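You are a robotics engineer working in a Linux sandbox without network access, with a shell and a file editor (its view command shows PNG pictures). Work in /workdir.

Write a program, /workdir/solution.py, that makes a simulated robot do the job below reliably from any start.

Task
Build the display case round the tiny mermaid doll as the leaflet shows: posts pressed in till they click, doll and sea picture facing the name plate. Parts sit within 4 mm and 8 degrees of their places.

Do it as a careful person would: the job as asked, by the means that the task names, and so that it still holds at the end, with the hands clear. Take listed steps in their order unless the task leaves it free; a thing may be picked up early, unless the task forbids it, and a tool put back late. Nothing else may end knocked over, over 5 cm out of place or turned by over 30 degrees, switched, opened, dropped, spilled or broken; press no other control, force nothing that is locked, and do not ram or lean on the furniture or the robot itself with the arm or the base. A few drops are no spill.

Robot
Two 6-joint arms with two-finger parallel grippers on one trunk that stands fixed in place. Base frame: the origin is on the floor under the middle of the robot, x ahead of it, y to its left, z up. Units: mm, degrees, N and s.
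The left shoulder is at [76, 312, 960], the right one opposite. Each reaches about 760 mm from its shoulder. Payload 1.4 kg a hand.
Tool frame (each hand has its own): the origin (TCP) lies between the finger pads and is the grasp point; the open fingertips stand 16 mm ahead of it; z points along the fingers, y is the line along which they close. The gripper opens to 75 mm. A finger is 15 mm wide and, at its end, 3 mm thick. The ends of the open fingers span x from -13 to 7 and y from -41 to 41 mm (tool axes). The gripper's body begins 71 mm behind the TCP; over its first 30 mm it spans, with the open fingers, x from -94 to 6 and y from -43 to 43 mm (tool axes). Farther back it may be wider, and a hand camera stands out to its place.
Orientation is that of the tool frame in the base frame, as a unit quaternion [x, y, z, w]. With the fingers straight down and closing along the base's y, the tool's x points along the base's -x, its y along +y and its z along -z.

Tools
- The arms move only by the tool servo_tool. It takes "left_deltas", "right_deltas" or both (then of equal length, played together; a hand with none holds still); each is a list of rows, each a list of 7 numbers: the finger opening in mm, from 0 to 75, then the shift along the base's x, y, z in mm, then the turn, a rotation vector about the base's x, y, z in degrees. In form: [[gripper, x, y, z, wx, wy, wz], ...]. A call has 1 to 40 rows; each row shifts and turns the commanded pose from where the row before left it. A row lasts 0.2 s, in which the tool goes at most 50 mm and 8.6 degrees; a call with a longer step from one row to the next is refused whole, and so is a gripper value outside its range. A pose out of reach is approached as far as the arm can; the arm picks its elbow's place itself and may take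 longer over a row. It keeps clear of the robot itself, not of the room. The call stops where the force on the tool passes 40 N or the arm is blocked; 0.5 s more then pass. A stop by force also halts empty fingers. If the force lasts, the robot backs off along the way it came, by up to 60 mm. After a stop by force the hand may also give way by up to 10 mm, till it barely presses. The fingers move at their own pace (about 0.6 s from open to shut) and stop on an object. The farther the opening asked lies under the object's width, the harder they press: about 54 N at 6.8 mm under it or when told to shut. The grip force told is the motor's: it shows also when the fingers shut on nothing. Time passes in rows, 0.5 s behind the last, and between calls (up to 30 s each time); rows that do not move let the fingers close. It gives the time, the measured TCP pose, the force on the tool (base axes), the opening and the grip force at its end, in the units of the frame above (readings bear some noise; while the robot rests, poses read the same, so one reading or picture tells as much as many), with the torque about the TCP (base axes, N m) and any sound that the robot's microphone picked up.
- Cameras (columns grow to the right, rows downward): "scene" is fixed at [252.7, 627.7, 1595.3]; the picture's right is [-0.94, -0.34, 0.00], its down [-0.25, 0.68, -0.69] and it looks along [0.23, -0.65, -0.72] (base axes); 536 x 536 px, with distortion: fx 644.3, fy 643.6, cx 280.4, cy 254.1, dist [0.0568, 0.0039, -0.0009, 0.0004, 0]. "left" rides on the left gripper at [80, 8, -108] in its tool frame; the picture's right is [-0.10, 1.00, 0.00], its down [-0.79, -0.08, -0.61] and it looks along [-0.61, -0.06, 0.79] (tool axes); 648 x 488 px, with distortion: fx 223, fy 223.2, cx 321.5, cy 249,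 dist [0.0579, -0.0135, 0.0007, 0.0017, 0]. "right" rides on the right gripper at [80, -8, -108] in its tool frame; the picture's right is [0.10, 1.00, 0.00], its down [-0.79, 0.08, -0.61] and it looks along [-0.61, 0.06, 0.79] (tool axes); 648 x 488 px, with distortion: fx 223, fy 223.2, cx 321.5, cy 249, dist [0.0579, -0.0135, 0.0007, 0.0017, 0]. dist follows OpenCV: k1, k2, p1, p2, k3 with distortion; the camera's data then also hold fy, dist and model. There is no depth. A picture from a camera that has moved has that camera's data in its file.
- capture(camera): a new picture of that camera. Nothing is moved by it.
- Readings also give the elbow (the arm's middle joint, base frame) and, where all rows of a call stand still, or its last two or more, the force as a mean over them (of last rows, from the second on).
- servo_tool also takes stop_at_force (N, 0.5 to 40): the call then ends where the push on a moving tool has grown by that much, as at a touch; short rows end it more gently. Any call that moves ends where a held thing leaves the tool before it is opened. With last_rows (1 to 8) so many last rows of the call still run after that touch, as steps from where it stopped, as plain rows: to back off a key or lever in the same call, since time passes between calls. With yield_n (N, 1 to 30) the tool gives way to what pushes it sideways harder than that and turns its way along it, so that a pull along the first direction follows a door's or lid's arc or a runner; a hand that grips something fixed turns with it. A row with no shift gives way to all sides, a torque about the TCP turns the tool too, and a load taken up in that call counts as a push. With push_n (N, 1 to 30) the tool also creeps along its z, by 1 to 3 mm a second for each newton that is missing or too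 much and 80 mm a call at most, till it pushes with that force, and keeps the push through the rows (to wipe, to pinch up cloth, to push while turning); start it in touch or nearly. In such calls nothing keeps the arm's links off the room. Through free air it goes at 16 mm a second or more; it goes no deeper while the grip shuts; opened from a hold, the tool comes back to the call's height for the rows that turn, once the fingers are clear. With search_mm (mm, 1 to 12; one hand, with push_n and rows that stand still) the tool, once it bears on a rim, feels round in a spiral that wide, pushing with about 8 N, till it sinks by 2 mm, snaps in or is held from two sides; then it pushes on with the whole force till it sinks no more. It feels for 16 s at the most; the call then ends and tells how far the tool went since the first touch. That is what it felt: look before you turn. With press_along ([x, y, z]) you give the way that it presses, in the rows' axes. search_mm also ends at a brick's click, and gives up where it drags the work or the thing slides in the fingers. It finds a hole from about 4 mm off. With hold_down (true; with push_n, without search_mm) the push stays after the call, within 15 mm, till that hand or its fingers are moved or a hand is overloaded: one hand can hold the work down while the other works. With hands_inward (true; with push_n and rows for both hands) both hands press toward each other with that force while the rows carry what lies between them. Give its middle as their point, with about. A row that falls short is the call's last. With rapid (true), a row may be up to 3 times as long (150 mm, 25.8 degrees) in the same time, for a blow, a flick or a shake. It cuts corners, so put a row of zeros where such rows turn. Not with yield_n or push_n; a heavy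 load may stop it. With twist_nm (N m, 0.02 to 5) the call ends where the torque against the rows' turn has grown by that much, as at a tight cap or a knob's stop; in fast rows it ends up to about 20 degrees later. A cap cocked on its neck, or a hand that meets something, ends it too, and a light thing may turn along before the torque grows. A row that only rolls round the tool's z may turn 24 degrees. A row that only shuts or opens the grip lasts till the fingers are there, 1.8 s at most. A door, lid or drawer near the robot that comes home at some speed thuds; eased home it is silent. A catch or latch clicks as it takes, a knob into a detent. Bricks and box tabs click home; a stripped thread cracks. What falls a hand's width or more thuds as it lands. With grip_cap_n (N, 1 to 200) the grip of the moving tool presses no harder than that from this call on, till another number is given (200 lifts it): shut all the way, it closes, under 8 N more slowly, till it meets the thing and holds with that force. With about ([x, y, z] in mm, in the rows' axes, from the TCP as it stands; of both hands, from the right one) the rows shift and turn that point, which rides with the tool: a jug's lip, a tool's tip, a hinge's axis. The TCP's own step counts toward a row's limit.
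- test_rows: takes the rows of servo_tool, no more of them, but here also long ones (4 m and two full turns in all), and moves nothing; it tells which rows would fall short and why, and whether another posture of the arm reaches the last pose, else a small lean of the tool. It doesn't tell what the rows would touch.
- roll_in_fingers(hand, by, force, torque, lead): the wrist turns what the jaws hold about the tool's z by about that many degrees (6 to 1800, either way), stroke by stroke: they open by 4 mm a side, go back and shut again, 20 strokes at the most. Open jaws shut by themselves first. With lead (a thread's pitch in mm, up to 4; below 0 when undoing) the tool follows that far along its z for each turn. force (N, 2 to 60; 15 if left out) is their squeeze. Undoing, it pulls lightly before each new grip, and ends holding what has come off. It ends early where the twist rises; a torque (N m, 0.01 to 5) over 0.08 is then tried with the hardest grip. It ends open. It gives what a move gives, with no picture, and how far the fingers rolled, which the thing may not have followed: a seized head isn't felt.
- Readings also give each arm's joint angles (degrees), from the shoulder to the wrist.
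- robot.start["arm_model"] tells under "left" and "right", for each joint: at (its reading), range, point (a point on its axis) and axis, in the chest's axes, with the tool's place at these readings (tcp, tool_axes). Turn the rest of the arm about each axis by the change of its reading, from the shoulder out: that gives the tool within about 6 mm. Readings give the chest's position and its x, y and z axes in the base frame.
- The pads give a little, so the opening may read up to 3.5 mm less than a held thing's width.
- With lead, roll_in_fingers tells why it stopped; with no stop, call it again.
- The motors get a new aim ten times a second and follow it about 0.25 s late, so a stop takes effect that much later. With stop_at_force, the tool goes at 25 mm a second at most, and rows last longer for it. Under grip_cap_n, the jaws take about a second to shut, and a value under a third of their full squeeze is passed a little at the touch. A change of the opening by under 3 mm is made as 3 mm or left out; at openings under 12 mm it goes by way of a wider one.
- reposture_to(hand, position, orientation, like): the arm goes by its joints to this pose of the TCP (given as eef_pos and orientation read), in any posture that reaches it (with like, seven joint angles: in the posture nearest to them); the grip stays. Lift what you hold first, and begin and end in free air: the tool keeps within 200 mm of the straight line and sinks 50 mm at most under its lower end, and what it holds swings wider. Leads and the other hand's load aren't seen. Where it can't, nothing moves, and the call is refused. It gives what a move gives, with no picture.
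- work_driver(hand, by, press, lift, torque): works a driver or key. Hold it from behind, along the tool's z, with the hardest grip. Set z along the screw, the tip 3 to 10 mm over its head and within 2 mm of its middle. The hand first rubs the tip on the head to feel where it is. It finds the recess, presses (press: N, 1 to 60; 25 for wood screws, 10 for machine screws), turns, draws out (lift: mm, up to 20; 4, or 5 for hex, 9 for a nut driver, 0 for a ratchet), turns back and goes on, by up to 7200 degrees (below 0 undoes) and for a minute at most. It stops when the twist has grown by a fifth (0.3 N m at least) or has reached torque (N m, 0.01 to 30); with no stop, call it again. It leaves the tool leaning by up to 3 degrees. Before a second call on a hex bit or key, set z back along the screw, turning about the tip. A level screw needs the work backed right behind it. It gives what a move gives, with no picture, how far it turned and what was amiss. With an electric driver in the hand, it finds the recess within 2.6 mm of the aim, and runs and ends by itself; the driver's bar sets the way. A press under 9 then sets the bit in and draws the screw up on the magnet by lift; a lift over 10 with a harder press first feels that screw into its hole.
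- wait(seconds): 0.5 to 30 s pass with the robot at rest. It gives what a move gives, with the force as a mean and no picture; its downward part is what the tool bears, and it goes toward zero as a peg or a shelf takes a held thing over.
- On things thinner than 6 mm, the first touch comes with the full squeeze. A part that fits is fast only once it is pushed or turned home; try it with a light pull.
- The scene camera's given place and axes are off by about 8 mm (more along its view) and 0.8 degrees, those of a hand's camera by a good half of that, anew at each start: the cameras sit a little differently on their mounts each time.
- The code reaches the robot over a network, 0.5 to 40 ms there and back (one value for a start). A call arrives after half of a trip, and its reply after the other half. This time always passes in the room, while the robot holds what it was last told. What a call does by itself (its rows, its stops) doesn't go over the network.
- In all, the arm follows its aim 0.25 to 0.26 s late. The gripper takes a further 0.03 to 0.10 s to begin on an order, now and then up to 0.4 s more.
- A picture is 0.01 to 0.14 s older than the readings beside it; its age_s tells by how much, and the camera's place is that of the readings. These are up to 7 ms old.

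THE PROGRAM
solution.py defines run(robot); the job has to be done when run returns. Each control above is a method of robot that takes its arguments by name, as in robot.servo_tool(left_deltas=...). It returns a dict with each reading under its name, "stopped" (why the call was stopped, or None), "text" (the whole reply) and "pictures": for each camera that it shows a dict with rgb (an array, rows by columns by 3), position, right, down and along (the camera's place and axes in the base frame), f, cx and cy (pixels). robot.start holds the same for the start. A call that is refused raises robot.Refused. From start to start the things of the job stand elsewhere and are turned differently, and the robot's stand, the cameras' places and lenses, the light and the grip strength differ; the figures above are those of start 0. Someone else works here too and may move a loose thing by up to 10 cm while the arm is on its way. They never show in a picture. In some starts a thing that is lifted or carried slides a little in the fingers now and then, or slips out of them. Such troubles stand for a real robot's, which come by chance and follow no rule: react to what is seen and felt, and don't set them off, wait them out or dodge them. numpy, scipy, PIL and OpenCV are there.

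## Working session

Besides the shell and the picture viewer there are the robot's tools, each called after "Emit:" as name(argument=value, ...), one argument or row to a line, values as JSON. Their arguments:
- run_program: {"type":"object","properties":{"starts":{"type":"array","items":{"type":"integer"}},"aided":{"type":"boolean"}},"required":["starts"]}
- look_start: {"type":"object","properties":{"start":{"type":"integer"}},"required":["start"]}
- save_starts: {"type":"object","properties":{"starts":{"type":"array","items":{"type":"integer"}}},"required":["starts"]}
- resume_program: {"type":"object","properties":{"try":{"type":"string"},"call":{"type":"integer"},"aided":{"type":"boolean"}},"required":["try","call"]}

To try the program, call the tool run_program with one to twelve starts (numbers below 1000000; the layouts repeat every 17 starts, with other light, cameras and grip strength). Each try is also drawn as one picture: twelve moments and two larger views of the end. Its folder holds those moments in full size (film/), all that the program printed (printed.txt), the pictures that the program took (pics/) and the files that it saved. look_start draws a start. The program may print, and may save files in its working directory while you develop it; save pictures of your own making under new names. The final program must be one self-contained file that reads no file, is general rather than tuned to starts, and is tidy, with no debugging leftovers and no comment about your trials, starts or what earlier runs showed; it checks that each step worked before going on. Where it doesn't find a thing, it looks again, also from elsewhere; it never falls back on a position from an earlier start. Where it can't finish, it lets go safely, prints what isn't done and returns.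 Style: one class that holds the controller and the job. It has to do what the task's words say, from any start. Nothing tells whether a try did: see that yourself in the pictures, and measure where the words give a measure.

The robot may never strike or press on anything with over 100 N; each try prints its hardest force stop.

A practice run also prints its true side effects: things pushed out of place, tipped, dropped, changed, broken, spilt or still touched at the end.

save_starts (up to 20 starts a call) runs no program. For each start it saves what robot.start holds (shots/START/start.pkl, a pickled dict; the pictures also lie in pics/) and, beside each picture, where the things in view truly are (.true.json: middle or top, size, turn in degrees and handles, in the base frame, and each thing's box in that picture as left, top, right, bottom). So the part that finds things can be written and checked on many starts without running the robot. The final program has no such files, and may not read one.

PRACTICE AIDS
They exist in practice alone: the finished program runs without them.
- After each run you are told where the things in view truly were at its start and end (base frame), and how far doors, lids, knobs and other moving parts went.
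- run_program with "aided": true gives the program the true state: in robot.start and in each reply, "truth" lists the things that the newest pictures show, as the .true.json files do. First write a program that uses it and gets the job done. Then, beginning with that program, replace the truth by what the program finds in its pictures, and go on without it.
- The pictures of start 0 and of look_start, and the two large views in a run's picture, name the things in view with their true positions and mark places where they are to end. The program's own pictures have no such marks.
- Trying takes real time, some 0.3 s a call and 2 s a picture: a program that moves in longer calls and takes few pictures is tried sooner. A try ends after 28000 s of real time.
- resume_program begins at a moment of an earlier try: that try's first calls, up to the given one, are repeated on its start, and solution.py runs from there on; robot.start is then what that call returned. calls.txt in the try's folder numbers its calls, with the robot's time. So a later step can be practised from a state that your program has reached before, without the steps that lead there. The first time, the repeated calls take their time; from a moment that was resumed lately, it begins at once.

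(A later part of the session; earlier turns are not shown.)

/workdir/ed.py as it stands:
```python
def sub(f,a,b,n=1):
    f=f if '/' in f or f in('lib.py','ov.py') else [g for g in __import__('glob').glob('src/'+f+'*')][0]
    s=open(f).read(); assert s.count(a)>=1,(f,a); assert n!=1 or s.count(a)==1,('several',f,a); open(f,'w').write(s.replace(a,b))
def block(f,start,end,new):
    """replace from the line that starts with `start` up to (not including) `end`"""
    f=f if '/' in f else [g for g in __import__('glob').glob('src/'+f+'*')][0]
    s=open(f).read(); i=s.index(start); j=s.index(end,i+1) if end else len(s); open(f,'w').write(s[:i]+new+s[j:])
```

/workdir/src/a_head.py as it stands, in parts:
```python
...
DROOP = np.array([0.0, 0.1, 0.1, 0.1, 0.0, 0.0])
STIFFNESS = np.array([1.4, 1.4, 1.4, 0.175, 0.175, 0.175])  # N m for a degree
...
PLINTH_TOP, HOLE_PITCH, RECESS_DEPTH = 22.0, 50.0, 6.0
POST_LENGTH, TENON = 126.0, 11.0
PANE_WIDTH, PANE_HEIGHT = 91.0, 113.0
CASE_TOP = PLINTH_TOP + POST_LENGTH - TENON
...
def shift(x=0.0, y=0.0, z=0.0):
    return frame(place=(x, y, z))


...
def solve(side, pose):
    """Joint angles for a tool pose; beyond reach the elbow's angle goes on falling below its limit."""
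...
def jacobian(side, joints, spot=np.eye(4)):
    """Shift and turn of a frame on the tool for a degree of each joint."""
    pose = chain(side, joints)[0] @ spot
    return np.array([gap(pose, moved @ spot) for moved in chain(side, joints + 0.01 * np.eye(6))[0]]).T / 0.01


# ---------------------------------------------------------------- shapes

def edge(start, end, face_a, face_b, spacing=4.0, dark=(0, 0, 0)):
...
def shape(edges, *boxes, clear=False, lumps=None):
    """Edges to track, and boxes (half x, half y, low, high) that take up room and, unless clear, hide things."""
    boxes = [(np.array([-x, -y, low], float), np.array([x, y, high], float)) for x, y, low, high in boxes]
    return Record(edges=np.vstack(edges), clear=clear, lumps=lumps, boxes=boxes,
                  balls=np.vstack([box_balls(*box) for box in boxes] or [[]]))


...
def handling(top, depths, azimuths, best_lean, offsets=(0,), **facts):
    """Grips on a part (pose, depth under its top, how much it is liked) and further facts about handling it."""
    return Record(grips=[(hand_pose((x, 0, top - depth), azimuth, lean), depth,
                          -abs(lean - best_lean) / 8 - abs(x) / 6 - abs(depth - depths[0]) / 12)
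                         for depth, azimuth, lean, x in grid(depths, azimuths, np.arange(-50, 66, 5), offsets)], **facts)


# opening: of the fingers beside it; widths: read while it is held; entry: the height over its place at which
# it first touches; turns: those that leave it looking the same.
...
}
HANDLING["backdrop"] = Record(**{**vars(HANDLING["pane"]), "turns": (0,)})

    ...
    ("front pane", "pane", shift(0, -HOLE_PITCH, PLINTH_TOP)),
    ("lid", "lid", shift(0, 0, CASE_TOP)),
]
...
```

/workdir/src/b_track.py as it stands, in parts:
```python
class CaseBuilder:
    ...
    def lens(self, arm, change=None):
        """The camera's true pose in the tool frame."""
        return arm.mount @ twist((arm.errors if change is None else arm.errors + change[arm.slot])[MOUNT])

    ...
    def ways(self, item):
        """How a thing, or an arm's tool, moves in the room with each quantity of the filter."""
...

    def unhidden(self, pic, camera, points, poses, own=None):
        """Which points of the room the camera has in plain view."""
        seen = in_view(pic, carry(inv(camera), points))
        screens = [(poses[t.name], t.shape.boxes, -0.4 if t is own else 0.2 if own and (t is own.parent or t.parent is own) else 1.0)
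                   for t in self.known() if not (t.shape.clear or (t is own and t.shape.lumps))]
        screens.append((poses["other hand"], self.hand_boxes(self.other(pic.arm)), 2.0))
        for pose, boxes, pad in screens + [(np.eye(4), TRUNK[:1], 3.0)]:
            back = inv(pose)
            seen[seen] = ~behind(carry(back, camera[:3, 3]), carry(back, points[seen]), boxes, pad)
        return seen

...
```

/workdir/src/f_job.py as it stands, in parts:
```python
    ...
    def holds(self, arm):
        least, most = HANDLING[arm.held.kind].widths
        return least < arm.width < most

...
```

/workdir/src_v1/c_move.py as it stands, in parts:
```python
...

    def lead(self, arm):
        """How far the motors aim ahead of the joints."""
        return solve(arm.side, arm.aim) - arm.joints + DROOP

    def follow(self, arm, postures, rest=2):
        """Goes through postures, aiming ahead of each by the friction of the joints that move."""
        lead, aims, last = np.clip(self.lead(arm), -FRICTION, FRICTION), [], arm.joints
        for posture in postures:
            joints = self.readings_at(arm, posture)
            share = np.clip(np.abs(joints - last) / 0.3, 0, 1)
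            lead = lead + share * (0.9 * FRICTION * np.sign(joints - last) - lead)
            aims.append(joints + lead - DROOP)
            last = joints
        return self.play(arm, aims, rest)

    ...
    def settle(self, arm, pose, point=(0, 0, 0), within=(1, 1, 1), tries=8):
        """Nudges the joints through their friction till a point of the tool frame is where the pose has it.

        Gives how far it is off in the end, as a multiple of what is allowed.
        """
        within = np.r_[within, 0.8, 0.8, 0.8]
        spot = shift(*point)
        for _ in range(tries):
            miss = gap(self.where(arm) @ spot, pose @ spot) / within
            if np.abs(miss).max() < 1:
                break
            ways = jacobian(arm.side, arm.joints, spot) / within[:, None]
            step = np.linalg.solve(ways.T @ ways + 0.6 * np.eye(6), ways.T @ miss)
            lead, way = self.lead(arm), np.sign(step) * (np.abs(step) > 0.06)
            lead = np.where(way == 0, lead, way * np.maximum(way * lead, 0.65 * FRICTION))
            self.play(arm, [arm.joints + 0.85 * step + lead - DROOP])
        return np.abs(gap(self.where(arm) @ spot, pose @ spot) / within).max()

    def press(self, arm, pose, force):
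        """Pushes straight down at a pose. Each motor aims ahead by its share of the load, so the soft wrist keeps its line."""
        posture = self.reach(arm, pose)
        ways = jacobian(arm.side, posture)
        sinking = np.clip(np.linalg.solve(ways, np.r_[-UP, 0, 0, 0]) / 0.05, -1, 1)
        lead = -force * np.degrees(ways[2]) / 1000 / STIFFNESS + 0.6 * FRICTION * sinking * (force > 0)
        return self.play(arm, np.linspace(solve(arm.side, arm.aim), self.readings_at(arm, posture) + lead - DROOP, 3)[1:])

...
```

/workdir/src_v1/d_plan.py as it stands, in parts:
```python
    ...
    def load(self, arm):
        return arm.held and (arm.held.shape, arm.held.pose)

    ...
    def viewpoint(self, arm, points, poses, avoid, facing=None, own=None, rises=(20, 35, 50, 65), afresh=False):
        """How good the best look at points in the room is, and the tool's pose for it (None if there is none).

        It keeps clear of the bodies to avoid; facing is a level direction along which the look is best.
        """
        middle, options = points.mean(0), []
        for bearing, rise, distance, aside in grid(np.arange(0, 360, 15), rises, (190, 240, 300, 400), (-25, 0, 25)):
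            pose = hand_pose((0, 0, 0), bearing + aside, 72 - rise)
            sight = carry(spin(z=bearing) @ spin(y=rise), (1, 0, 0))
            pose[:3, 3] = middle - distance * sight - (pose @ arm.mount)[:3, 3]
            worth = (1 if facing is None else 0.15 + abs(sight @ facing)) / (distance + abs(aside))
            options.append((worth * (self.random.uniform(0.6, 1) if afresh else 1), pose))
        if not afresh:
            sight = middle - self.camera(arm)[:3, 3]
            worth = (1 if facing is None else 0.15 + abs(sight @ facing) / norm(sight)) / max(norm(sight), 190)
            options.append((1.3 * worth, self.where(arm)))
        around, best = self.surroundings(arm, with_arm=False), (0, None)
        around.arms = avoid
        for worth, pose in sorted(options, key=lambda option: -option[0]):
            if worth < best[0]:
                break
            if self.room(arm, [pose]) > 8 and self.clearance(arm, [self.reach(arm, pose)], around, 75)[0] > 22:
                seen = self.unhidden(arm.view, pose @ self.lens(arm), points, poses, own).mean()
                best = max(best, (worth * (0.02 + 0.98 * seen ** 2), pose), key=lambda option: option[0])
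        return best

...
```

```bash
cd /workdir && cat src/f_job.py && cat lib.py lg.sh mk2.sh clean.sh ed.py ov.py
```

```text
    # ------------------------------------------------------------ handling one part

    def holds(self, arm):
        least, most = HANDLING[arm.held.kind].widths
        return least < arm.width < most

    def jostle(self, thing, by=1.5):
        """Allows for a touch having pushed a thing, or what it stands in, along the table."""
        if thing:
            self.loosen(self.root(thing), (by, by, 0, 0, 0, by * 0.6))

    def goal(self, plan, height=0.0):
        """The pose of the part so high over its place."""
        return self.where(plan.base) @ plan.goal @ shift(z=height)

    def over(self, plan, height):
        """The pose of the tool that has the held part so high over its place."""
        return self.goal(plan, height) @ inv(plan.thing.pose)

    def astray(self, plan):
        """Shift and turn of the part from its place."""
        return untwist(inv(self.goal(plan)) @ self.where(plan.thing))

    def highest(self, arm, pose, least, most):
        """The greatest height over a pose, within bounds, that the arm reaches with ease."""
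        return next((z for z in np.arange(most, least, -10) if self.room(arm, [shift(z=z) @ pose]) > 9), least)

    def post_watcher(self, plan):
        """Takes the other hand out of the way, to where it sees the part go into its place."""
        arm, thing, watcher = plan.arm, plan.thing, self.other(plan.arm)
        start, hover = self.where(thing), self.goal(plan, plan.entry + 4)
        stops = [shift(z=z) @ end @ plan.grip for end in (start, self.goal(plan)) for z in (0, 70, 140)]
        postures = [self.reach(arm, stop) for stop in stops if self.room(arm, [stop]) > 0] + [self.posture(arm)]
        avoid = [self.body(arm, postures, plan.how.opening, (thing.shape, inv(plan.grip)))]
        poses = {**self.poses(watcher.view), thing.name: hover, "other hand": hover @ plan.grip}
        low, high = thing.shape.boxes[0]
        points = carry(hover, grid(*zip(low[:2], high[:2]), (-1,)))
        facing = hover[:3, 1] if thing.kind in ("pane", "backdrop") else (hover @ plan.grip)[:3, 1]
        watcher.opening = 75
        pose = self.viewpoint(watcher, points, poses, avoid, facing, thing)[1]
        if pose is None or norm(gap(pose, self.where(watcher))) > 1:
            self.travel(watcher, watcher.home if pose is None else pose)

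    def draw_up(self, plan):
        """Opens the fingers and raises the hand clear of the part."""
        arm = plan.arm
        self.set_fingers(arm, plan.how.opening)
        self.glide(arm, shift(z=self.highest(arm, self.where(arm), plan.rise, plan.rise + 20)) @ self.where(arm), 10)

    def pick(self, plan):
        """Grips the part where it stands. Tells whether it is between the fingers; if not, the hand is clear of it."""
        arm, thing = plan.arm, plan.thing
        over = lambda height: shift(z=height) @ self.where(thing) @ plan.grip
        rise = self.highest(arm, over(0), plan.rise, plan.rise + 20)
        arm.opening = plan.how.opening
        if not (self.travel(arm, over(rise)) and self.all_in_place(thing)):
            return False
        self.settle(arm, over(rise), within=(2.5, 2.5, 6), tries=4)
        if not self.glide(arm, over(0), 10):
            self.look(arm)
            if self.match(thing, 1) > 0.35 and self.settle(arm, over(0), within=(1.3, 1.3, 2), tries=5) < 3:
                self.set_fingers(arm, 0)
                self.jostle(thing, 1)
                self.loosen(thing, (0.4, 0.4, 0.2, 0.7, 0.7, 1.5))
                self.look()
                if plan.how.widths[0] < arm.width < plan.how.widths[1]:
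                    return True
        self.draw_up(plan)
        self.jostle(thing, 3)
        return False

    def lift(self, plan):
        """Draws the gripped part straight up. Tells whether it came along."""
        arm, thing = plan.arm, plan.thing
        plan.origin = Record(**{**vars(plan), "base": thing.parent, "goal": thing.pose, "entry": 15})
        pose, clear = inv(self.where(arm)) @ self.where(thing), TABLE + CASE_TOP + 25 - self.where(thing)[2, 3]
        arm.held = self.put(thing, arm, pose, (1.2, 0.5, 1.2, 0.7, 1.5, 0.7), inv(pose))
        start = self.where(arm)
        top = shift(z=self.highest(arm, start, plan.rise, max(clear, plan.rise + 20))) @ start
        self.follow(arm, np.r_[self.line(arm, start, shift(z=24) @ start, 6), self.line(arm, shift(z=24) @ start, top, 18)])
        self.jostle(plan.origin.base)
        self.look()
        return self.holds(arm)

    def align(self, plan, aside):
        """Brings the held part's foot just over its place, or a little aside from it, by sight."""
        arm, thing = plan.arm, plan.thing
        for _ in range(4):
            self.settle(arm, shift(*aside) @ self.over(plan, plan.entry + 5), thing.pose[:3, 3], (0.6, 0.6, 2.5), tries=6)
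            self.look()
            miss = gap(shift(*aside) @ self.goal(plan), self.where(thing))
            if norm(miss[:2]) < 0.9 and norm(miss[3:]) < 1.3:
                break

    def lower(self, plan, height, pace=4.0, aside=(0, 0)):
        """Lowers the held part toward a height over its place. Gives the height that it got to."""
        self.glide(plan.arm, shift(*aside) @ self.over(plan, height), pace)
        self.jostle(plan.base, 0.7)
        return self.astray(plan)[2]

    def seat_post(self, plan, aside):
        """Sets the tenon in its hole and presses, ever harder while it sinks, till it clicks."""
        arm, line = plan.arm, shift(*aside) @ self.over(plan, 0)
        self.clicked = False
        self.lower(plan, TENON - 1, aside=aside)
        for force in (3, 6, 9, 12, 15, 18, 21, 24):
            height = self.astray(plan)[2]
            if self.clicked or (force > 9 and height > TENON - 5) or norm(gap(line, self.where(arm))[:2]) > 6:
                break
            if self.press(arm, shift(z=max(height - 1, 0)) @ line, force):
                break
        self.press(arm, self.where(arm), 0)
        return self.clicked

    def seat_pane(self, plan, aside):
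        """Starts the pane in its grooves and slides it down."""
        for height in (plan.entry - 10, 80, 50, 20, -2):
            got = self.lower(plan, height, *((4, aside) if height > 100 else (6,)))
            self.look()
            if got > height + 5:
                return False
        return True

    def set_down(self, plan, aside):
        """Lowers the part till it rests in its place."""
        self.lower(plan, -2, 3, aside)
        self.look()
        return self.astray(plan)[2] < 1.8

    def place(self, plan, seat):
        """Takes the held part over its place and seats it, in several tries. Tells whether it sits."""
        arm = plan.arm
        for attempt in range(8):
            if norm(self.astray(plan)[:2]) > 12:
                self.travel(arm, self.over(plan, self.highest(arm, self.over(plan, 0), plan.entry + 14, plan.entry + 34)))
            if not self.holds(arm):
                break
            if not self.all_in_place(plan.base or self.plinth) or norm(self.astray(plan)[:2]) > 12:
                continue
            aside = self.random.uniform(-1, 1, 2) * np.clip(0.3 * (attempt - 1), 0, 1.2)
            self.glide(arm, self.over(plan, plan.entry + 6), 7)
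            self.align(plan, aside)
            if self.holds(arm) and seat(plan, aside):
                return True
            self.glide(arm, shift(z=plan.entry + 10 - self.astray(plan)[2]) @ self.where(arm), 6)
        return False

    def release(self, plan):
        """Lets go of the part where it is. Tells whether it is then seen in its place."""
        arm, thing = plan.arm, plan.thing
        arm.held = None
        self.put(thing, plan.base, plan.goal, (1, 1, 1.5, 1, 1, 3 if thing.shape.lumps else 1.5))
        self.jostle(plan.base)
        self.draw_up(plan)
        self.look()
        miss = self.astray(plan)
        return self.match(thing) > 0.4 and norm(miss[:3]) < 2.8 and norm(miss[3:]) < 5

    def bring(self, plan):
        """Takes a part from where it is to its place. Tells whether it is there."""
        seat = {"post": self.seat_post, "pane": self.seat_pane, "backdrop": self.seat_pane}.get(plan.thing.kind, self.set_down)
        self.post_watcher(plan)
        if not self.pick(plan):
            return False
        if self.lift(plan) and self.place(plan, seat):
            return self.release(plan)
        if not self.holds(plan.arm):
            raise RuntimeError(f"the {plan.thing.kind} slipped out of the fingers")
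        self.place(plan.origin, self.set_down)
        self.release(plan.origin)
        return False

    # ------------------------------------------------------------ the rack, where its far end is out of reach

    def slide_rack(self, pose):
        """Slides the rack to a pose by its first pane. Tells whether it got there."""
        rack = self.kit["rack"]
        handle = self.contents(rack)[0]
        plan = self.choose([handle], None, pose @ handle.pose, sliding=True)
        if not plan:
            return False
        arm = plan.arm
        self.post_watcher(Record(**{**vars(plan), "entry": 20}))
        if not self.pick(plan):
            return False
        aim = self.where(arm)
        for _ in range(10):
            way, before = pose[:3, 3] - rack.pose[:3, 3], self.where(arm)
            if norm(way) < 5:
                break
            aim = shift(*(before - aim)[:2, 3] * 0.7 + way[:2] * min(1, 20 / norm(way))) @ aim
            self.glide(arm, aim, 4)
            self.stand(rack, shift(*(self.where(arm) - before)[:2, 3]) @ rack.pose)
            self.loosen(handle, 3 * np.array(PANE_PLAY))
            self.look()
        self.press(arm, self.where(arm), 0)
        self.draw_up(plan)
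        self.jostle(rack)
        self.loosen(handle, 3 * np.array(PANE_PLAY))
        self.look()
        return norm(pose[:3, 3] - rack.pose[:3, 3]) < 10

    def arrange_rack(self, things, place):
        """Draws the rack nearer if that brings the things within easy reach, and puts it back before its last pane goes."""
        rack = self.kit["rack"]
        present, last = rack.pose, len(self.contents(rack)) == 1
        toward, options = -self.where(self.plinth)[:3, 1], []
        drawn = (present - rack.home)[:3, 3] @ toward
        others = np.vstack([carry(self.where(t), t.shape.balls[:, :3]) for t in self.known() if self.root(t) is not rack])
        for distance in ((0, 15, 30) if last else drawn + np.arange(0, 121, 15)):
            rack.pose = shift(*toward * (distance - drawn)) @ present
            blocked = box_distance(carry(inv(rack.pose), others), *rack.shape.boxes[0]).min() < 15
            if distance > drawn + 1 and (blocked or carry(inv(self.where(self.plinth)), rack.pose[:3, 3])[1] < -30):
                break
            plan = self.choose(things, self.plinth, place)
            if plan:
                options.append((plan.worth - 3 * (abs(distance - drawn) > 10) - distance / 25, rack.pose))
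                if plan.worth > -8:
                    break
        rack.pose = present
        pose = max(options, key=lambda option: option[0], default=(0, present))[1]
        if norm(pose[:3, 3] - present[:3, 3]) > 10:
            self.slide_rack(pose)

    # ------------------------------------------------------------ the job

    def do_step(self, name, kind, place):
        """Brings a part of the kind to its place on the plinth. The rack's first pane, its handle, is kept till last."""
        for _ in range(6):
            things = [thing for thing in self.kit.values() if thing.kind == kind and not thing.built]
            things = [thing for thing in things if thing.parent is self.plinth] or things[kind == "pane" and len(things) > 1:]
            if things[0].parent is self.kit["rack"]:
                self.arrange_rack(things, place)
            plan = self.choose(things, self.plinth, place)
            if not plan:
                raise RuntimeError(f"I find no way to bring the {name} to its place")
            if self.bring(plan):
                plan.thing.built = True
                return
        raise RuntimeError(f"the {name} won't go into its place")

    def run(self):
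        steps = list(STEPS)
        try:
            for arm in self.arms:
                self.calibrate_camera(self.snap(arm))
            self.survey()
            while steps:
                self.do_step(*steps[0])
                steps.pop(0)
            print("The display case is built.")
        except (RuntimeError, self.robot.Refused) as trouble:
            print(f"Stopped: {trouble}. Not done: {', '.join(name for name, _, _ in steps)}.")
        for arm in self.arms:
            arm.opening = 75
            self.travel(arm, arm.home)
import zlib,glob,pickle,os,sys,json,time
exec(''.join(open(f).read() for f in sorted(glob.glob('/workdir/src/[a-y]_*.py'))))
np.set_printoptions(precision=2, suppress=True, linewidth=200)
from vw import sheet,crop,gam
def rundir(r):
    return r if isinstance(r,str) and os.path.isdir(r) else sorted(glob.glob(f'/workdir/runs/{r}*' if isinstance(r,str) else f'/workdir/runs/{r:03d}_*'))[0]
def layout(s):
    T={}
    for c in ['scene','left','right']:
        for t in json.load(open(f'/workdir/shots/{s}/pics/000_{c}.true.json'))['things']:
            if t['name']!='doll': T.setdefault(t['name'],[]).append(t)
    return T
def offline(s,cls=None):
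    st=pickle.load(open(f'/workdir/shots/{s}/start.pkl','rb')); b=(cls or CaseBuilder)(Record(start=st)); T=layout(s)
    P=lambda t: shift(*t['centre'][:2],TABLE)@spin(z=t['yaw']); g=lambda n:P(T[n][0]); k=b.kit
    for n,p in dict(plinth=g('case plinth'),lid=g('case lid'),doll=g('tiny mermaid doll'),block=g('post block') if 'post block' in T else g('case plinth')@shift(134,50),rack=g('sea backdrop')@shift(0,-67.5)).items():
        b.stand(k[n],p,.3); k[n].home=p
    for t in k.values(): t.front_known=True
    for a in b.arms:
        a.calibrated=True; pic=picture(st['pictures'][a.name]); pic.arm=a; b.mask_hand(pic); a.view=pic
    return b
def gripinfo(g):
    z=g[:3,2]; az=np.degrees(np.arctan2(-g[0,1],g[1,1]))
    return f"az{az:.0f} ln{np.degrees(np.arctan2(z[0]*np.cos(np.radians(az))+z[1]*np.sin(np.radians(az)),-z[2])):.0f} x{g[0,3]:.0f} z{g[2,3]:.0f}"
def rawshot(run,n):
    d=open(f'{run}/shot{n:03d}.pkl','rb').read(); st,p=pickle.loads(d if d[0]==0x80 else zlib.decompress(d))
    if 'rgb' not in p: p['rgb']=cv2.imdecode(p.pop('png'),1)
    return st,p
def revive(p):
    pic=Record(**p); pic.soft=cv2.GaussianBlur(16*np.sqrt(pic.rgb.astype(np.float32)+4),(0,0),.5); pic.maps={}; pic.claimed=0*pic.masked
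    return pic
def shot(run,n,*more,cls=None):
    """state at shot n (before tracking), its picture; more: other shots taken at the same time"""
    run=rundir(run); st,p=rawshot(run,n); b=(cls or CaseBuilder).__new__(cls or CaseBuilder); b.__dict__.update(st)
    for t in b.kit.values(): t.shape=SHAPES[t.kind]; t.tally=getattr(t,'tally',np.zeros((2,2)))
    pics=[revive(p)]
    for m in more:
        q=revive(rawshot(run,m)[1]); q.arm=b.arms[q.arm.side>0]; pics.append(q)
    return (b,*pics)
def overlay(b,pic,z=2,box=None,g=0.7,only=None):
    im=cv2.resize(gam(pic.rgb,g),None,fx=z,fy=z,interpolation=cv2.INTER_CUBIC)
    for tg in b.targets(pic,b.known()):
        if only is not None and tg.thing.name not in only: continue
        P=tg.pose_of(None); px=project(pic,carry(P,tg.edges[:,:3])); _,pl,st=edge_peaks(pic,P,tg.edges,1)
        for p,ok in zip(px,((np.abs(pl)<.8)*trust(st)).max(1)>.25):
            cv2.circle(im,tuple(((p+.5)*z).astype(int)),1,(0,255,0) if ok else (255,0,0),-1)
    if box: im=im[box[1]*z:box[3]*z,box[0]*z:box[2]*z]
    return im
def devclass():
    src=open('/workdir/src/dev_base.py').read().replace("LOG = open('log.txt', 'w')","LOG = sys.stdout"); exec(src,globals()); return Dev
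#!/bin/bash
# lg.sh RUN : condensed log
for d in runs/$1*; do echo "## $d"; grep -v '^  track\|^   #\|^route\|^viewpoint\|^CHECK' $d/log.txt | cut -c1-${2:-170}; done
#!/bin/bash
cd /workdir; cat $(ls src/[a-y]_*.py) "$@" > solution.py; python3 -m py_compile solution.py
#!/bin/bash
rm -rf /workdir/runs/*/pics; df -h /workdir | tail -1
def sub(f,a,b,n=1):
    f=f if '/' in f or f in('lib.py','ov.py') else [g for g in __import__('glob').glob('src/'+f+'*')][0]
    s=open(f).read(); assert s.count(a)>=1,(f,a); assert n!=1 or s.count(a)==1,('several',f,a); open(f,'w').write(s.replace(a,b))
def block(f,start,end,new):
    """replace from the line that starts with `start` up to (not including) `end`"""
    f=f if '/' in f else [g for g in __import__('glob').glob('src/'+f+'*')][0]
    s=open(f).read(); i=s.index(start); j=s.index(end,i+1) if end else len(s); open(f,'w').write(s[:i]+new+s[j:])
# ov.py RUN n [m] : track and overlay
from lib import *
r=sys.argv[1]; ns=[int(a) for a in sys.argv[2:]]
b,*pics=shot(r,*ns[::-1])
if not os.environ.get('NT'): [b.track(p) for p in pics]
print({t.name:' '.join(f'{m:.0f}/{n:.0f}' for n,m in t.tally) for t in b.kit.values() if t.tally.any()})
z=int(os.environ.get('Z',2)); box=eval(os.environ.get('BOX','None'))
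sheet([overlay(b,p,z,box) for p in pics[::-1]],1 if not box else 2)
```

```bash
cd /workdir && ls runs | tail -8; ls runs/019_start0* | grep -v '^shot\|^ck_'; for f in runs/019_start0*/*.txt; do echo $f; wc $f; done; cat runs/019_start0*/printed.txt | head; head -5 runs/019_start0*/calls.txt; python3 - <<'E'
import json
print(json.dumps(json.load(open('/workdir/shots/0/pics/000_scene.true.json')))[:1500])
E
```

```text
017_start115
017_start117
017_start118
018_start0
019_start0
019_start1
019_start2
019_start3
calls.txt
film
film.png
log.txt
printed.txt
solution.py
runs/019_start0/calls.txt
  664  2656 14171 runs/019_start0/calls.txt
runs/019_start0/log.txt
  829 12085 85305 runs/019_start0/log.txt
runs/019_start0/printed.txt
 1 11 57 runs/019_start0/printed.txt
Stopped: the lid won't go into its place. Not done: lid.
1 0.1 s capture
2 0.4 s capture
3 2.4 s servo_tool
4 2.4 s capture
5 5.1 s servo_tool
{"time_s": 0.0, "things": [{"name": "case plinth", "centre": [434.0, 11.0, 741.0], "size": [136.0, 136.0, 22.0], "yaw": -99.0, "tilt": 0, "foot_top_z": [730.0, 752.0], "box": [261, 297, 373, 395]}, {"name": "sea backdrop", "centre": [563.0, 155.0, 791.0], "size": [91.0, 3.0, 113.0], "yaw": -97.0, "tilt": 0, "foot_top_z": [735.0, 848.0], "box": [185, 330, 224, 414]}, {"name": "clear pane", "centre": [518.0, 160.0, 791.0], "size": [91.0, 3.0, 113.0], "yaw": -97.0, "tilt": 0, "foot_top_z": [735.0, 848.0], "box": [213, 341, 249, 426]}, {"name": "clear pane", "centre": [474.0, 165.0, 791.0], "size": [91.0, 3.0, 113.0], "yaw": -97.0, "tilt": 0, "foot_top_z": [735.0, 848.0], "box": [242, 351, 275, 439]}, {"name": "clear pane", "centre": [429.0, 171.0, 791.0], "size": [91.0, 3.0, 113.0], "yaw": -97.0, "tilt": 0, "foot_top_z": [735.0, 848.0], "box": [272, 363, 303, 452]}, {"name":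 "tiny mermaid doll", "centre": [354.0, -130.0, 778.0], "size": [34.0, 34.0, 97.0], "yaw": -67.0, "tilt": 0, "foot_top_z": [730.0, 827.0], "box": [375, 257, 397, 305]}, {"name": "case lid", "centre": [612.0, -113.0, 749.0], "size": [132.0, 132.0, 39.0], "yaw": -99.0, "tilt": 0, "foot_top_z": [730.0, 769.0], "box": [195, 231, 289, 307]}, {"name": "grooved post", "centre": [452.0, -93.0, 800.0], "size": [18.0, 18.0, 126.0], "yaw": -89.0, "tilt": 0, "foot_top_z": [737.0, 863.0], "box": [319, 242, 335, 298]}, {"name": "grooved post", "centre": [508.0, -92.0, 800.0], "size": [18.0, 18.0, 126.0], "yaw": -89.0, "til
```

```bash
cd /workdir && cp -r src src_v2 && python3 - <<'E'
from ed import *
sub('a_head','''POST_LENGTH, TENON = 126.0, 11.0
''','''POST_LENGTH, TENON, LID_RIM = 126.0, 11.0, 6.0
''')
block('a_head','# opening: of the fingers beside it','HANDLING["backdrop"]','''# opening: of the fingers beside it; widths: read while it is held; entry: the height over its place at which it first
# touches; turns: those that leave it looking the same; slack: the shift, rise, tilt and turn at which it counts as seated.
HANDLING = {
    "post": handling(POST_LENGTH, (18,), (0, 90, 180, 270), 25, opening=34, widths=(14, 21), weight=0.3, entry=TENON,
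                     turns=(0, 90, 180, 270), slack=(3, 3, 4, 6)),
    "pane": handling(PANE_HEIGHT, (15, 8, 30, 45), (0, 180), 30, (-12, 0, 12), opening=20, widths=(0.7, 5), weight=0.3,
                     entry=CASE_TOP - PLINTH_TOP, turns=(0, 180), slack=(3.2, 3, 3, 4)),
    "doll": handling(97, (12,), np.arange(0, 360, 15), 20, opening=44, widths=(9, 32), weight=0.3, entry=RECESS_DEPTH,
                     turns=(0,), slack=(2.5, 2.5, 4, 5)),
    "lid": handling(39, (8,), np.arange(0, 360, 15), 25, opening=44, widths=(12, 28), weight=1.6, entry=LID_RIM,
                    turns=(0, 90, 180, 270), slack=(3.2, 1.8, 1.5, 4)),
}
''')
sub('a_head','shift(0, 0, CASE_TOP)),','shift(0, 0, CASE_TOP - LID_RIM)),')

sub('c_move','''    def lead(self, arm):
        """How far the motors aim ahead of the joints."""
        return solve(arm.side, arm.aim) - arm.joints + DROOP
''','''    def droop(self, arm, joints):
        """How far the joints hang from the motors' aim, by their own weight and that of what the hand holds."""
        if not arm.held:
            return DROOP
        return DROOP + yielding(jacobian(arm.side, joints, arm.held.pose), HANDLING[arm.held.kind].weight)

    def lead(self, arm):
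        """How far the motors aim ahead of the joints."""
        return solve(arm.side, arm.aim) - arm.joints + self.droop(arm, arm.joints)
''')
sub('c_move','aims.append(joints + lead - DROOP)','aims.append(joints + lead - self.droop(arm, joints))')
sub('c_move','[arm.joints + 0.85 * step + lead - DROOP]','[arm.joints + 0.85 * step + lead - self.droop(arm, arm.joints)]')
sub('c_move','lead = -force * np.degrees(ways[2]) / 1000 / STIFFNESS + 0.6','lead = yielding(ways, force) + 0.6')
sub('a_head','''# ---------------------------------------------------------------- shapes
''','''def yielding(ways, force):
    """How far the soft joints give under a force that pulls straight down at the frame which the Jacobian is for."""
    return -force * np.degrees(ways[2]) / 1000 / STIFFNESS


# ---------------------------------------------------------------- shapes
''')
sub('b_track','''    def unhidden(self, pic, camera, points, poses, own=None):
        """Which points of the room the camera has in plain view."""''','''    def unhidden(self, pic, camera, points, poses, own=None, through_panes=True):
        """Which points of the room the camera has in view."""''')
sub('b_track','if not (t.shape.clear or (t is own and t.shape.lumps))]','if not ((t.shape.clear and through_panes) or (t is own and t.shape.lumps))]')
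sub('d_plan','''                seen = self.unhidden(arm.view, pose @ self.lens(arm), points, poses, own).mean()
''','''                seen = np.mean([self.unhidden(arm.view, pose @ self.lens(arm), points, poses, own, clear) for clear in (True, False)])
''')
E
grep -n "pick(\|seat_post\|align(" runs/019_start[13]/log.txt | cut -c1-150 | head -70
```

```text
runs/019_start1/log.txt:81:pick() -> True cpu3 astray [ -28.4 -163.3   -4.5   -0.5   -0.1  -90.8]
runs/019_start1/log.txt:105:align([ 0. -0.]) -> None cpu2 astray [ 0.5  0.1 16.5  0.1 -0.2 -0. ]
runs/019_start1/log.txt:112:seat_post([ 0. -0.]) -> False cpu0 astray [-1.1 -0.2  7.3 -0.   0.1 -0.1]
runs/019_start1/log.txt:138:align([-0. -0.]) -> None cpu2 astray [-0.2  0.8 15.6  0.1  0.   0.1]
runs/019_start1/log.txt:145:seat_post([-0. -0.]) -> False cpu0 astray [ 0.3 -1.2  7.2  0.1 -0.  -0.2]
runs/019_start1/log.txt:157:align([-0.08 -0.01]) -> None cpu1 astray [ 0.3  0.4 16.   0.1 -0.1  0.1]
runs/019_start1/log.txt:164:seat_post([-0.08 -0.01]) -> False cpu0 astray [-1.   0.3  7.6  0.3  0.3  0. ]
runs/019_start1/log.txt:176:align([ 0.39 -0.41]) -> None cpu1 astray [ 1.   0.2 16.5  0.1 -0.2  0.1]
runs/019_start1/log.txt:183:seat_post([ 0.39 -0.41]) -> False cpu0 astray [-2.5 -0.2  7.4  0.4  0.5 -0.2]
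runs/019_start1/log.txt:195:align([-0.72  0.88]) -> None cpu1 astray [-0.6  0.8 17.1  0.1 -0.  -0. ]
runs/019_start1/log.txt:202:seat_post([-0.72  0.88]) -> False cpu0 astray [-2.   1.1  7.4  0.2  0.2  0. ]
runs/019_start1/log.txt:213:align([-1.06  0.44]) -> None cpu1 astray [-1.   0.5 14.5  0.1 -0.1 -0.2]
runs/019_start1/log.txt:220:seat_post([-1.06  0.44]) -> False cpu0 astray [-0.1 -0.4  7.6  0.1 -0.2 -0.1]
runs/019_start1/log.txt:246:align([0.31 0.87]) -> None cpu2 astray [ 0.1  1.7 15.5  0.1  0.2  0. ]
runs/019_start1/log.txt:253:seat_post([0.31 0.87]) -> False cpu0 astray [1.  3.  7.5 0.1 0.  0.1]
runs/019_start1/log.txt:268:align([0.18 1.03]) -> None cpu1 astray [-0.3  1.7 16.3  0.   0.1  0.2]
runs/019_start1/log.txt:275:seat_post([0.18 1.03]) -> False cpu0 astray [-0.2  1.8  7.6 -0.   0.   0.1]
runs/019_start1/log.txt:303:align([-0.  0.]) -> None cpu3 astray [ 0.6 -0.8 18.7  0.1  0.3 -0.2]
runs/019_start1/log.txt:330:align([-0. -0.]) -> None cpu3 astray [-0.2 -3.8 18.5 -1.   0.7 -0.2]
runs/019_start1/log.txt:356:align([-0.15 -0.28]) -> None cpu2 astray [ 0.4 -2.9 17.8 -0.3  0.4 -0.1]
runs/019_start1/log.txt:382:align([-0.3  -0.15]) -> None cpu2 astray [ 1.4 -1.7 18.2 -0.2  0.3 -0.2]
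runs/019_start1/log.txt:407:align([-0.28 -0.61]) -> None cpu2 astray [ 1.1 -1.6 19.1  0.   0.1 -0. ]
runs/019_start1/log.txt:436:align([ 0.51 -1.19]) -> None cpu2 astray [ 1.7 -0.1 19.4 -0.2 -0.1  0. ]
runs/019_start1/log.txt:469:align([-1.03  0.35]) -> None cpu2 astray [ 0.6 -2.4 18.6 -0.3  0.1 -0. ]
runs/019_start1/log.txt:497:pick() -> True cpu1 astray [ -36.8 -164.1   -4.5    0.5    0.4  -85.7]
runs/019_start1/log.txt:529:align([0. 0.]) -> None cpu3 astray [-3.8  1.2 14.4  0.3  0.6 -0.1]
runs/019_start1/log.txt:539:seat_post([0. 0.]) -> True cpu0 astray [ 3.9 -1.3  1.3  0.1 -0.3  0.2]
runs/019_start1/log.txt:566:pick() -> True cpu5 astray [ -33.7 -108.4   -4.5    0.1    0.3  -85.9]
runs/019_start1/log.txt:577:align([0. 0.]) -> None cpu1 astray [ 0.3 -0.2 16.1 -0.1 -0.3  0. ]
runs/019_start1/log.txt:587:seat_post([0. 0.]) -> True cpu0 astray [-1.   1.7  1.9  0.3 -0.   0. ]
runs/019_start3/log.txt:69:pick() -> True cpu2 astray [ 28.2 162.6  -4.5   0.2  -0.1  89.5]
runs/019_start3/log.txt:85:align([-0.  0.]) -> None cpu1 astray [-0.2  0.4 14.1  0.1 -0.  -0.1]
runs/019_start3/log.txt:92:seat_post([-0.  0.]) -> False cpu0 astray [ 1.6  1.4  9.6  0.1 -0.3 -0. ]
runs/019_start3/log.txt:120:align([0. 0.]) -> None cpu3 astray [-0.3 -0.7 13.2 -0.3  0.1 -0. ]
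runs/019_start3/log.txt:132:seat_post([0. 0.]) -> False cpu0 astray [ 0.5  1.2  7.6 -0.2  0.1 -0. ]
runs/019_start3/log.txt:141:align([0.07 0.12]) -> None cpu1 astray [-0.5 -0.6 16.5 -0.1  0.2  0.1]
runs/019_start3/log.txt:152:seat_post([0.07 0.12]) -> False cpu0 astray [1.7 1.5 7.7 0.  0.1 0.1]
runs/019_start3/log.txt:164:align([ 0.2  -0.26]) -> None cpu1 astray [ 0.2  0.4 15.7  0.   0.   0.1]
runs/019_start3/log.txt:175:seat_post([ 0.2  -0.26]) -> False cpu0 astray [ 2.9  3.2  7.4  0.3 -0.3  0.2]
runs/019_start3/log.txt:187:align([0.02 0.39]) -> None cpu1 astray [-0.2 -0.4 16.5 -0.1  0.1 -0.1]
runs/019_start3/log.txt:199:seat_post([0.02 0.39]) -> False cpu0 astray [ 1.6  1.1  7.6  0.1 -0.1  0.1]
runs/019_start3/log.txt:228:align([-0.06 -0.4 ]) -> None cpu3 astray [-1.1  0.2 14.6 -0.1  0.2 -0.1]
runs/019_start3/log.txt:240:seat_post([-0.06 -0.4 ]) -> False cpu0 astray [-0.9  1.3  6.8 -0.2  0.2  0. ]
runs/019_start3/log.txt:265:align([ 0.94 -0.89]) -> None cpu3 astray [-0.5  1.5 15.3  0.1 -0.3  0. ]
runs/019_start3/log.txt:276:seat_post([ 0.94 -0.89]) -> False cpu0 astray [ 1.5  3.7  4.4  0.3 -0.3  0.2]
runs/019_start3/log.txt:300:align([-0.29 -0.45]) -> None cpu2 astray [-0.6  0.5 15.6 -0.1 -0.  -0.1]
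runs/019_start3/log.txt:307:seat_post([-0.29 -0.45]) -> False cpu0 astray [ 5.2  5.5  5.   0.6 -0.8  0. ]
runs/019_start3/log.txt:319:align([-0. -0.]) -> None cpu2 astray [ 0.2  0.5 19.9  0.2  0.1  0.1]
runs/019_start3/log.txt:352:align([-0.  0.]) -> None cpu3 astray [ 0.1  1.1 21.3 -0.   0.   0. ]
runs/019_start3/log.txt:374:pick() -> True cpu2 astray [ 27.9 162.4  -4.5   0.2  -0.3  89.6]
runs/019_start3/log.txt:405:align([-0.  0.]) -> None cpu3 astray [-0.4 -1.8 17.6 -0.5  0.6  0.3]
runs/019_start3/log.txt:415:seat_post([-0.  0.]) -> True cpu0 astray [ 1.5 -0.   1.2  0.1  0.1  0.4]
runs/019_start3/log.txt:434:pick() -> True cpu2 astray [106.5 -27.8  -4.5  -0.1  -0.2  -1.4]
runs/019_start3/log.txt:450:align([-0. -0.]) -> None cpu1 astray [-0.3  0.7 15.8  0.   0.3  0. ]
runs/019_start3/log.txt:460:seat_post([-0. -0.]) -> True cpu0 astray [ 0.4  1.2 -1.6  0.2  0.1  0. ]
runs/019_start3/log.txt:495:pick() -> False cpu3 astray [-5.8 90.3 -0.1 -0.   0.  -0.1]
```

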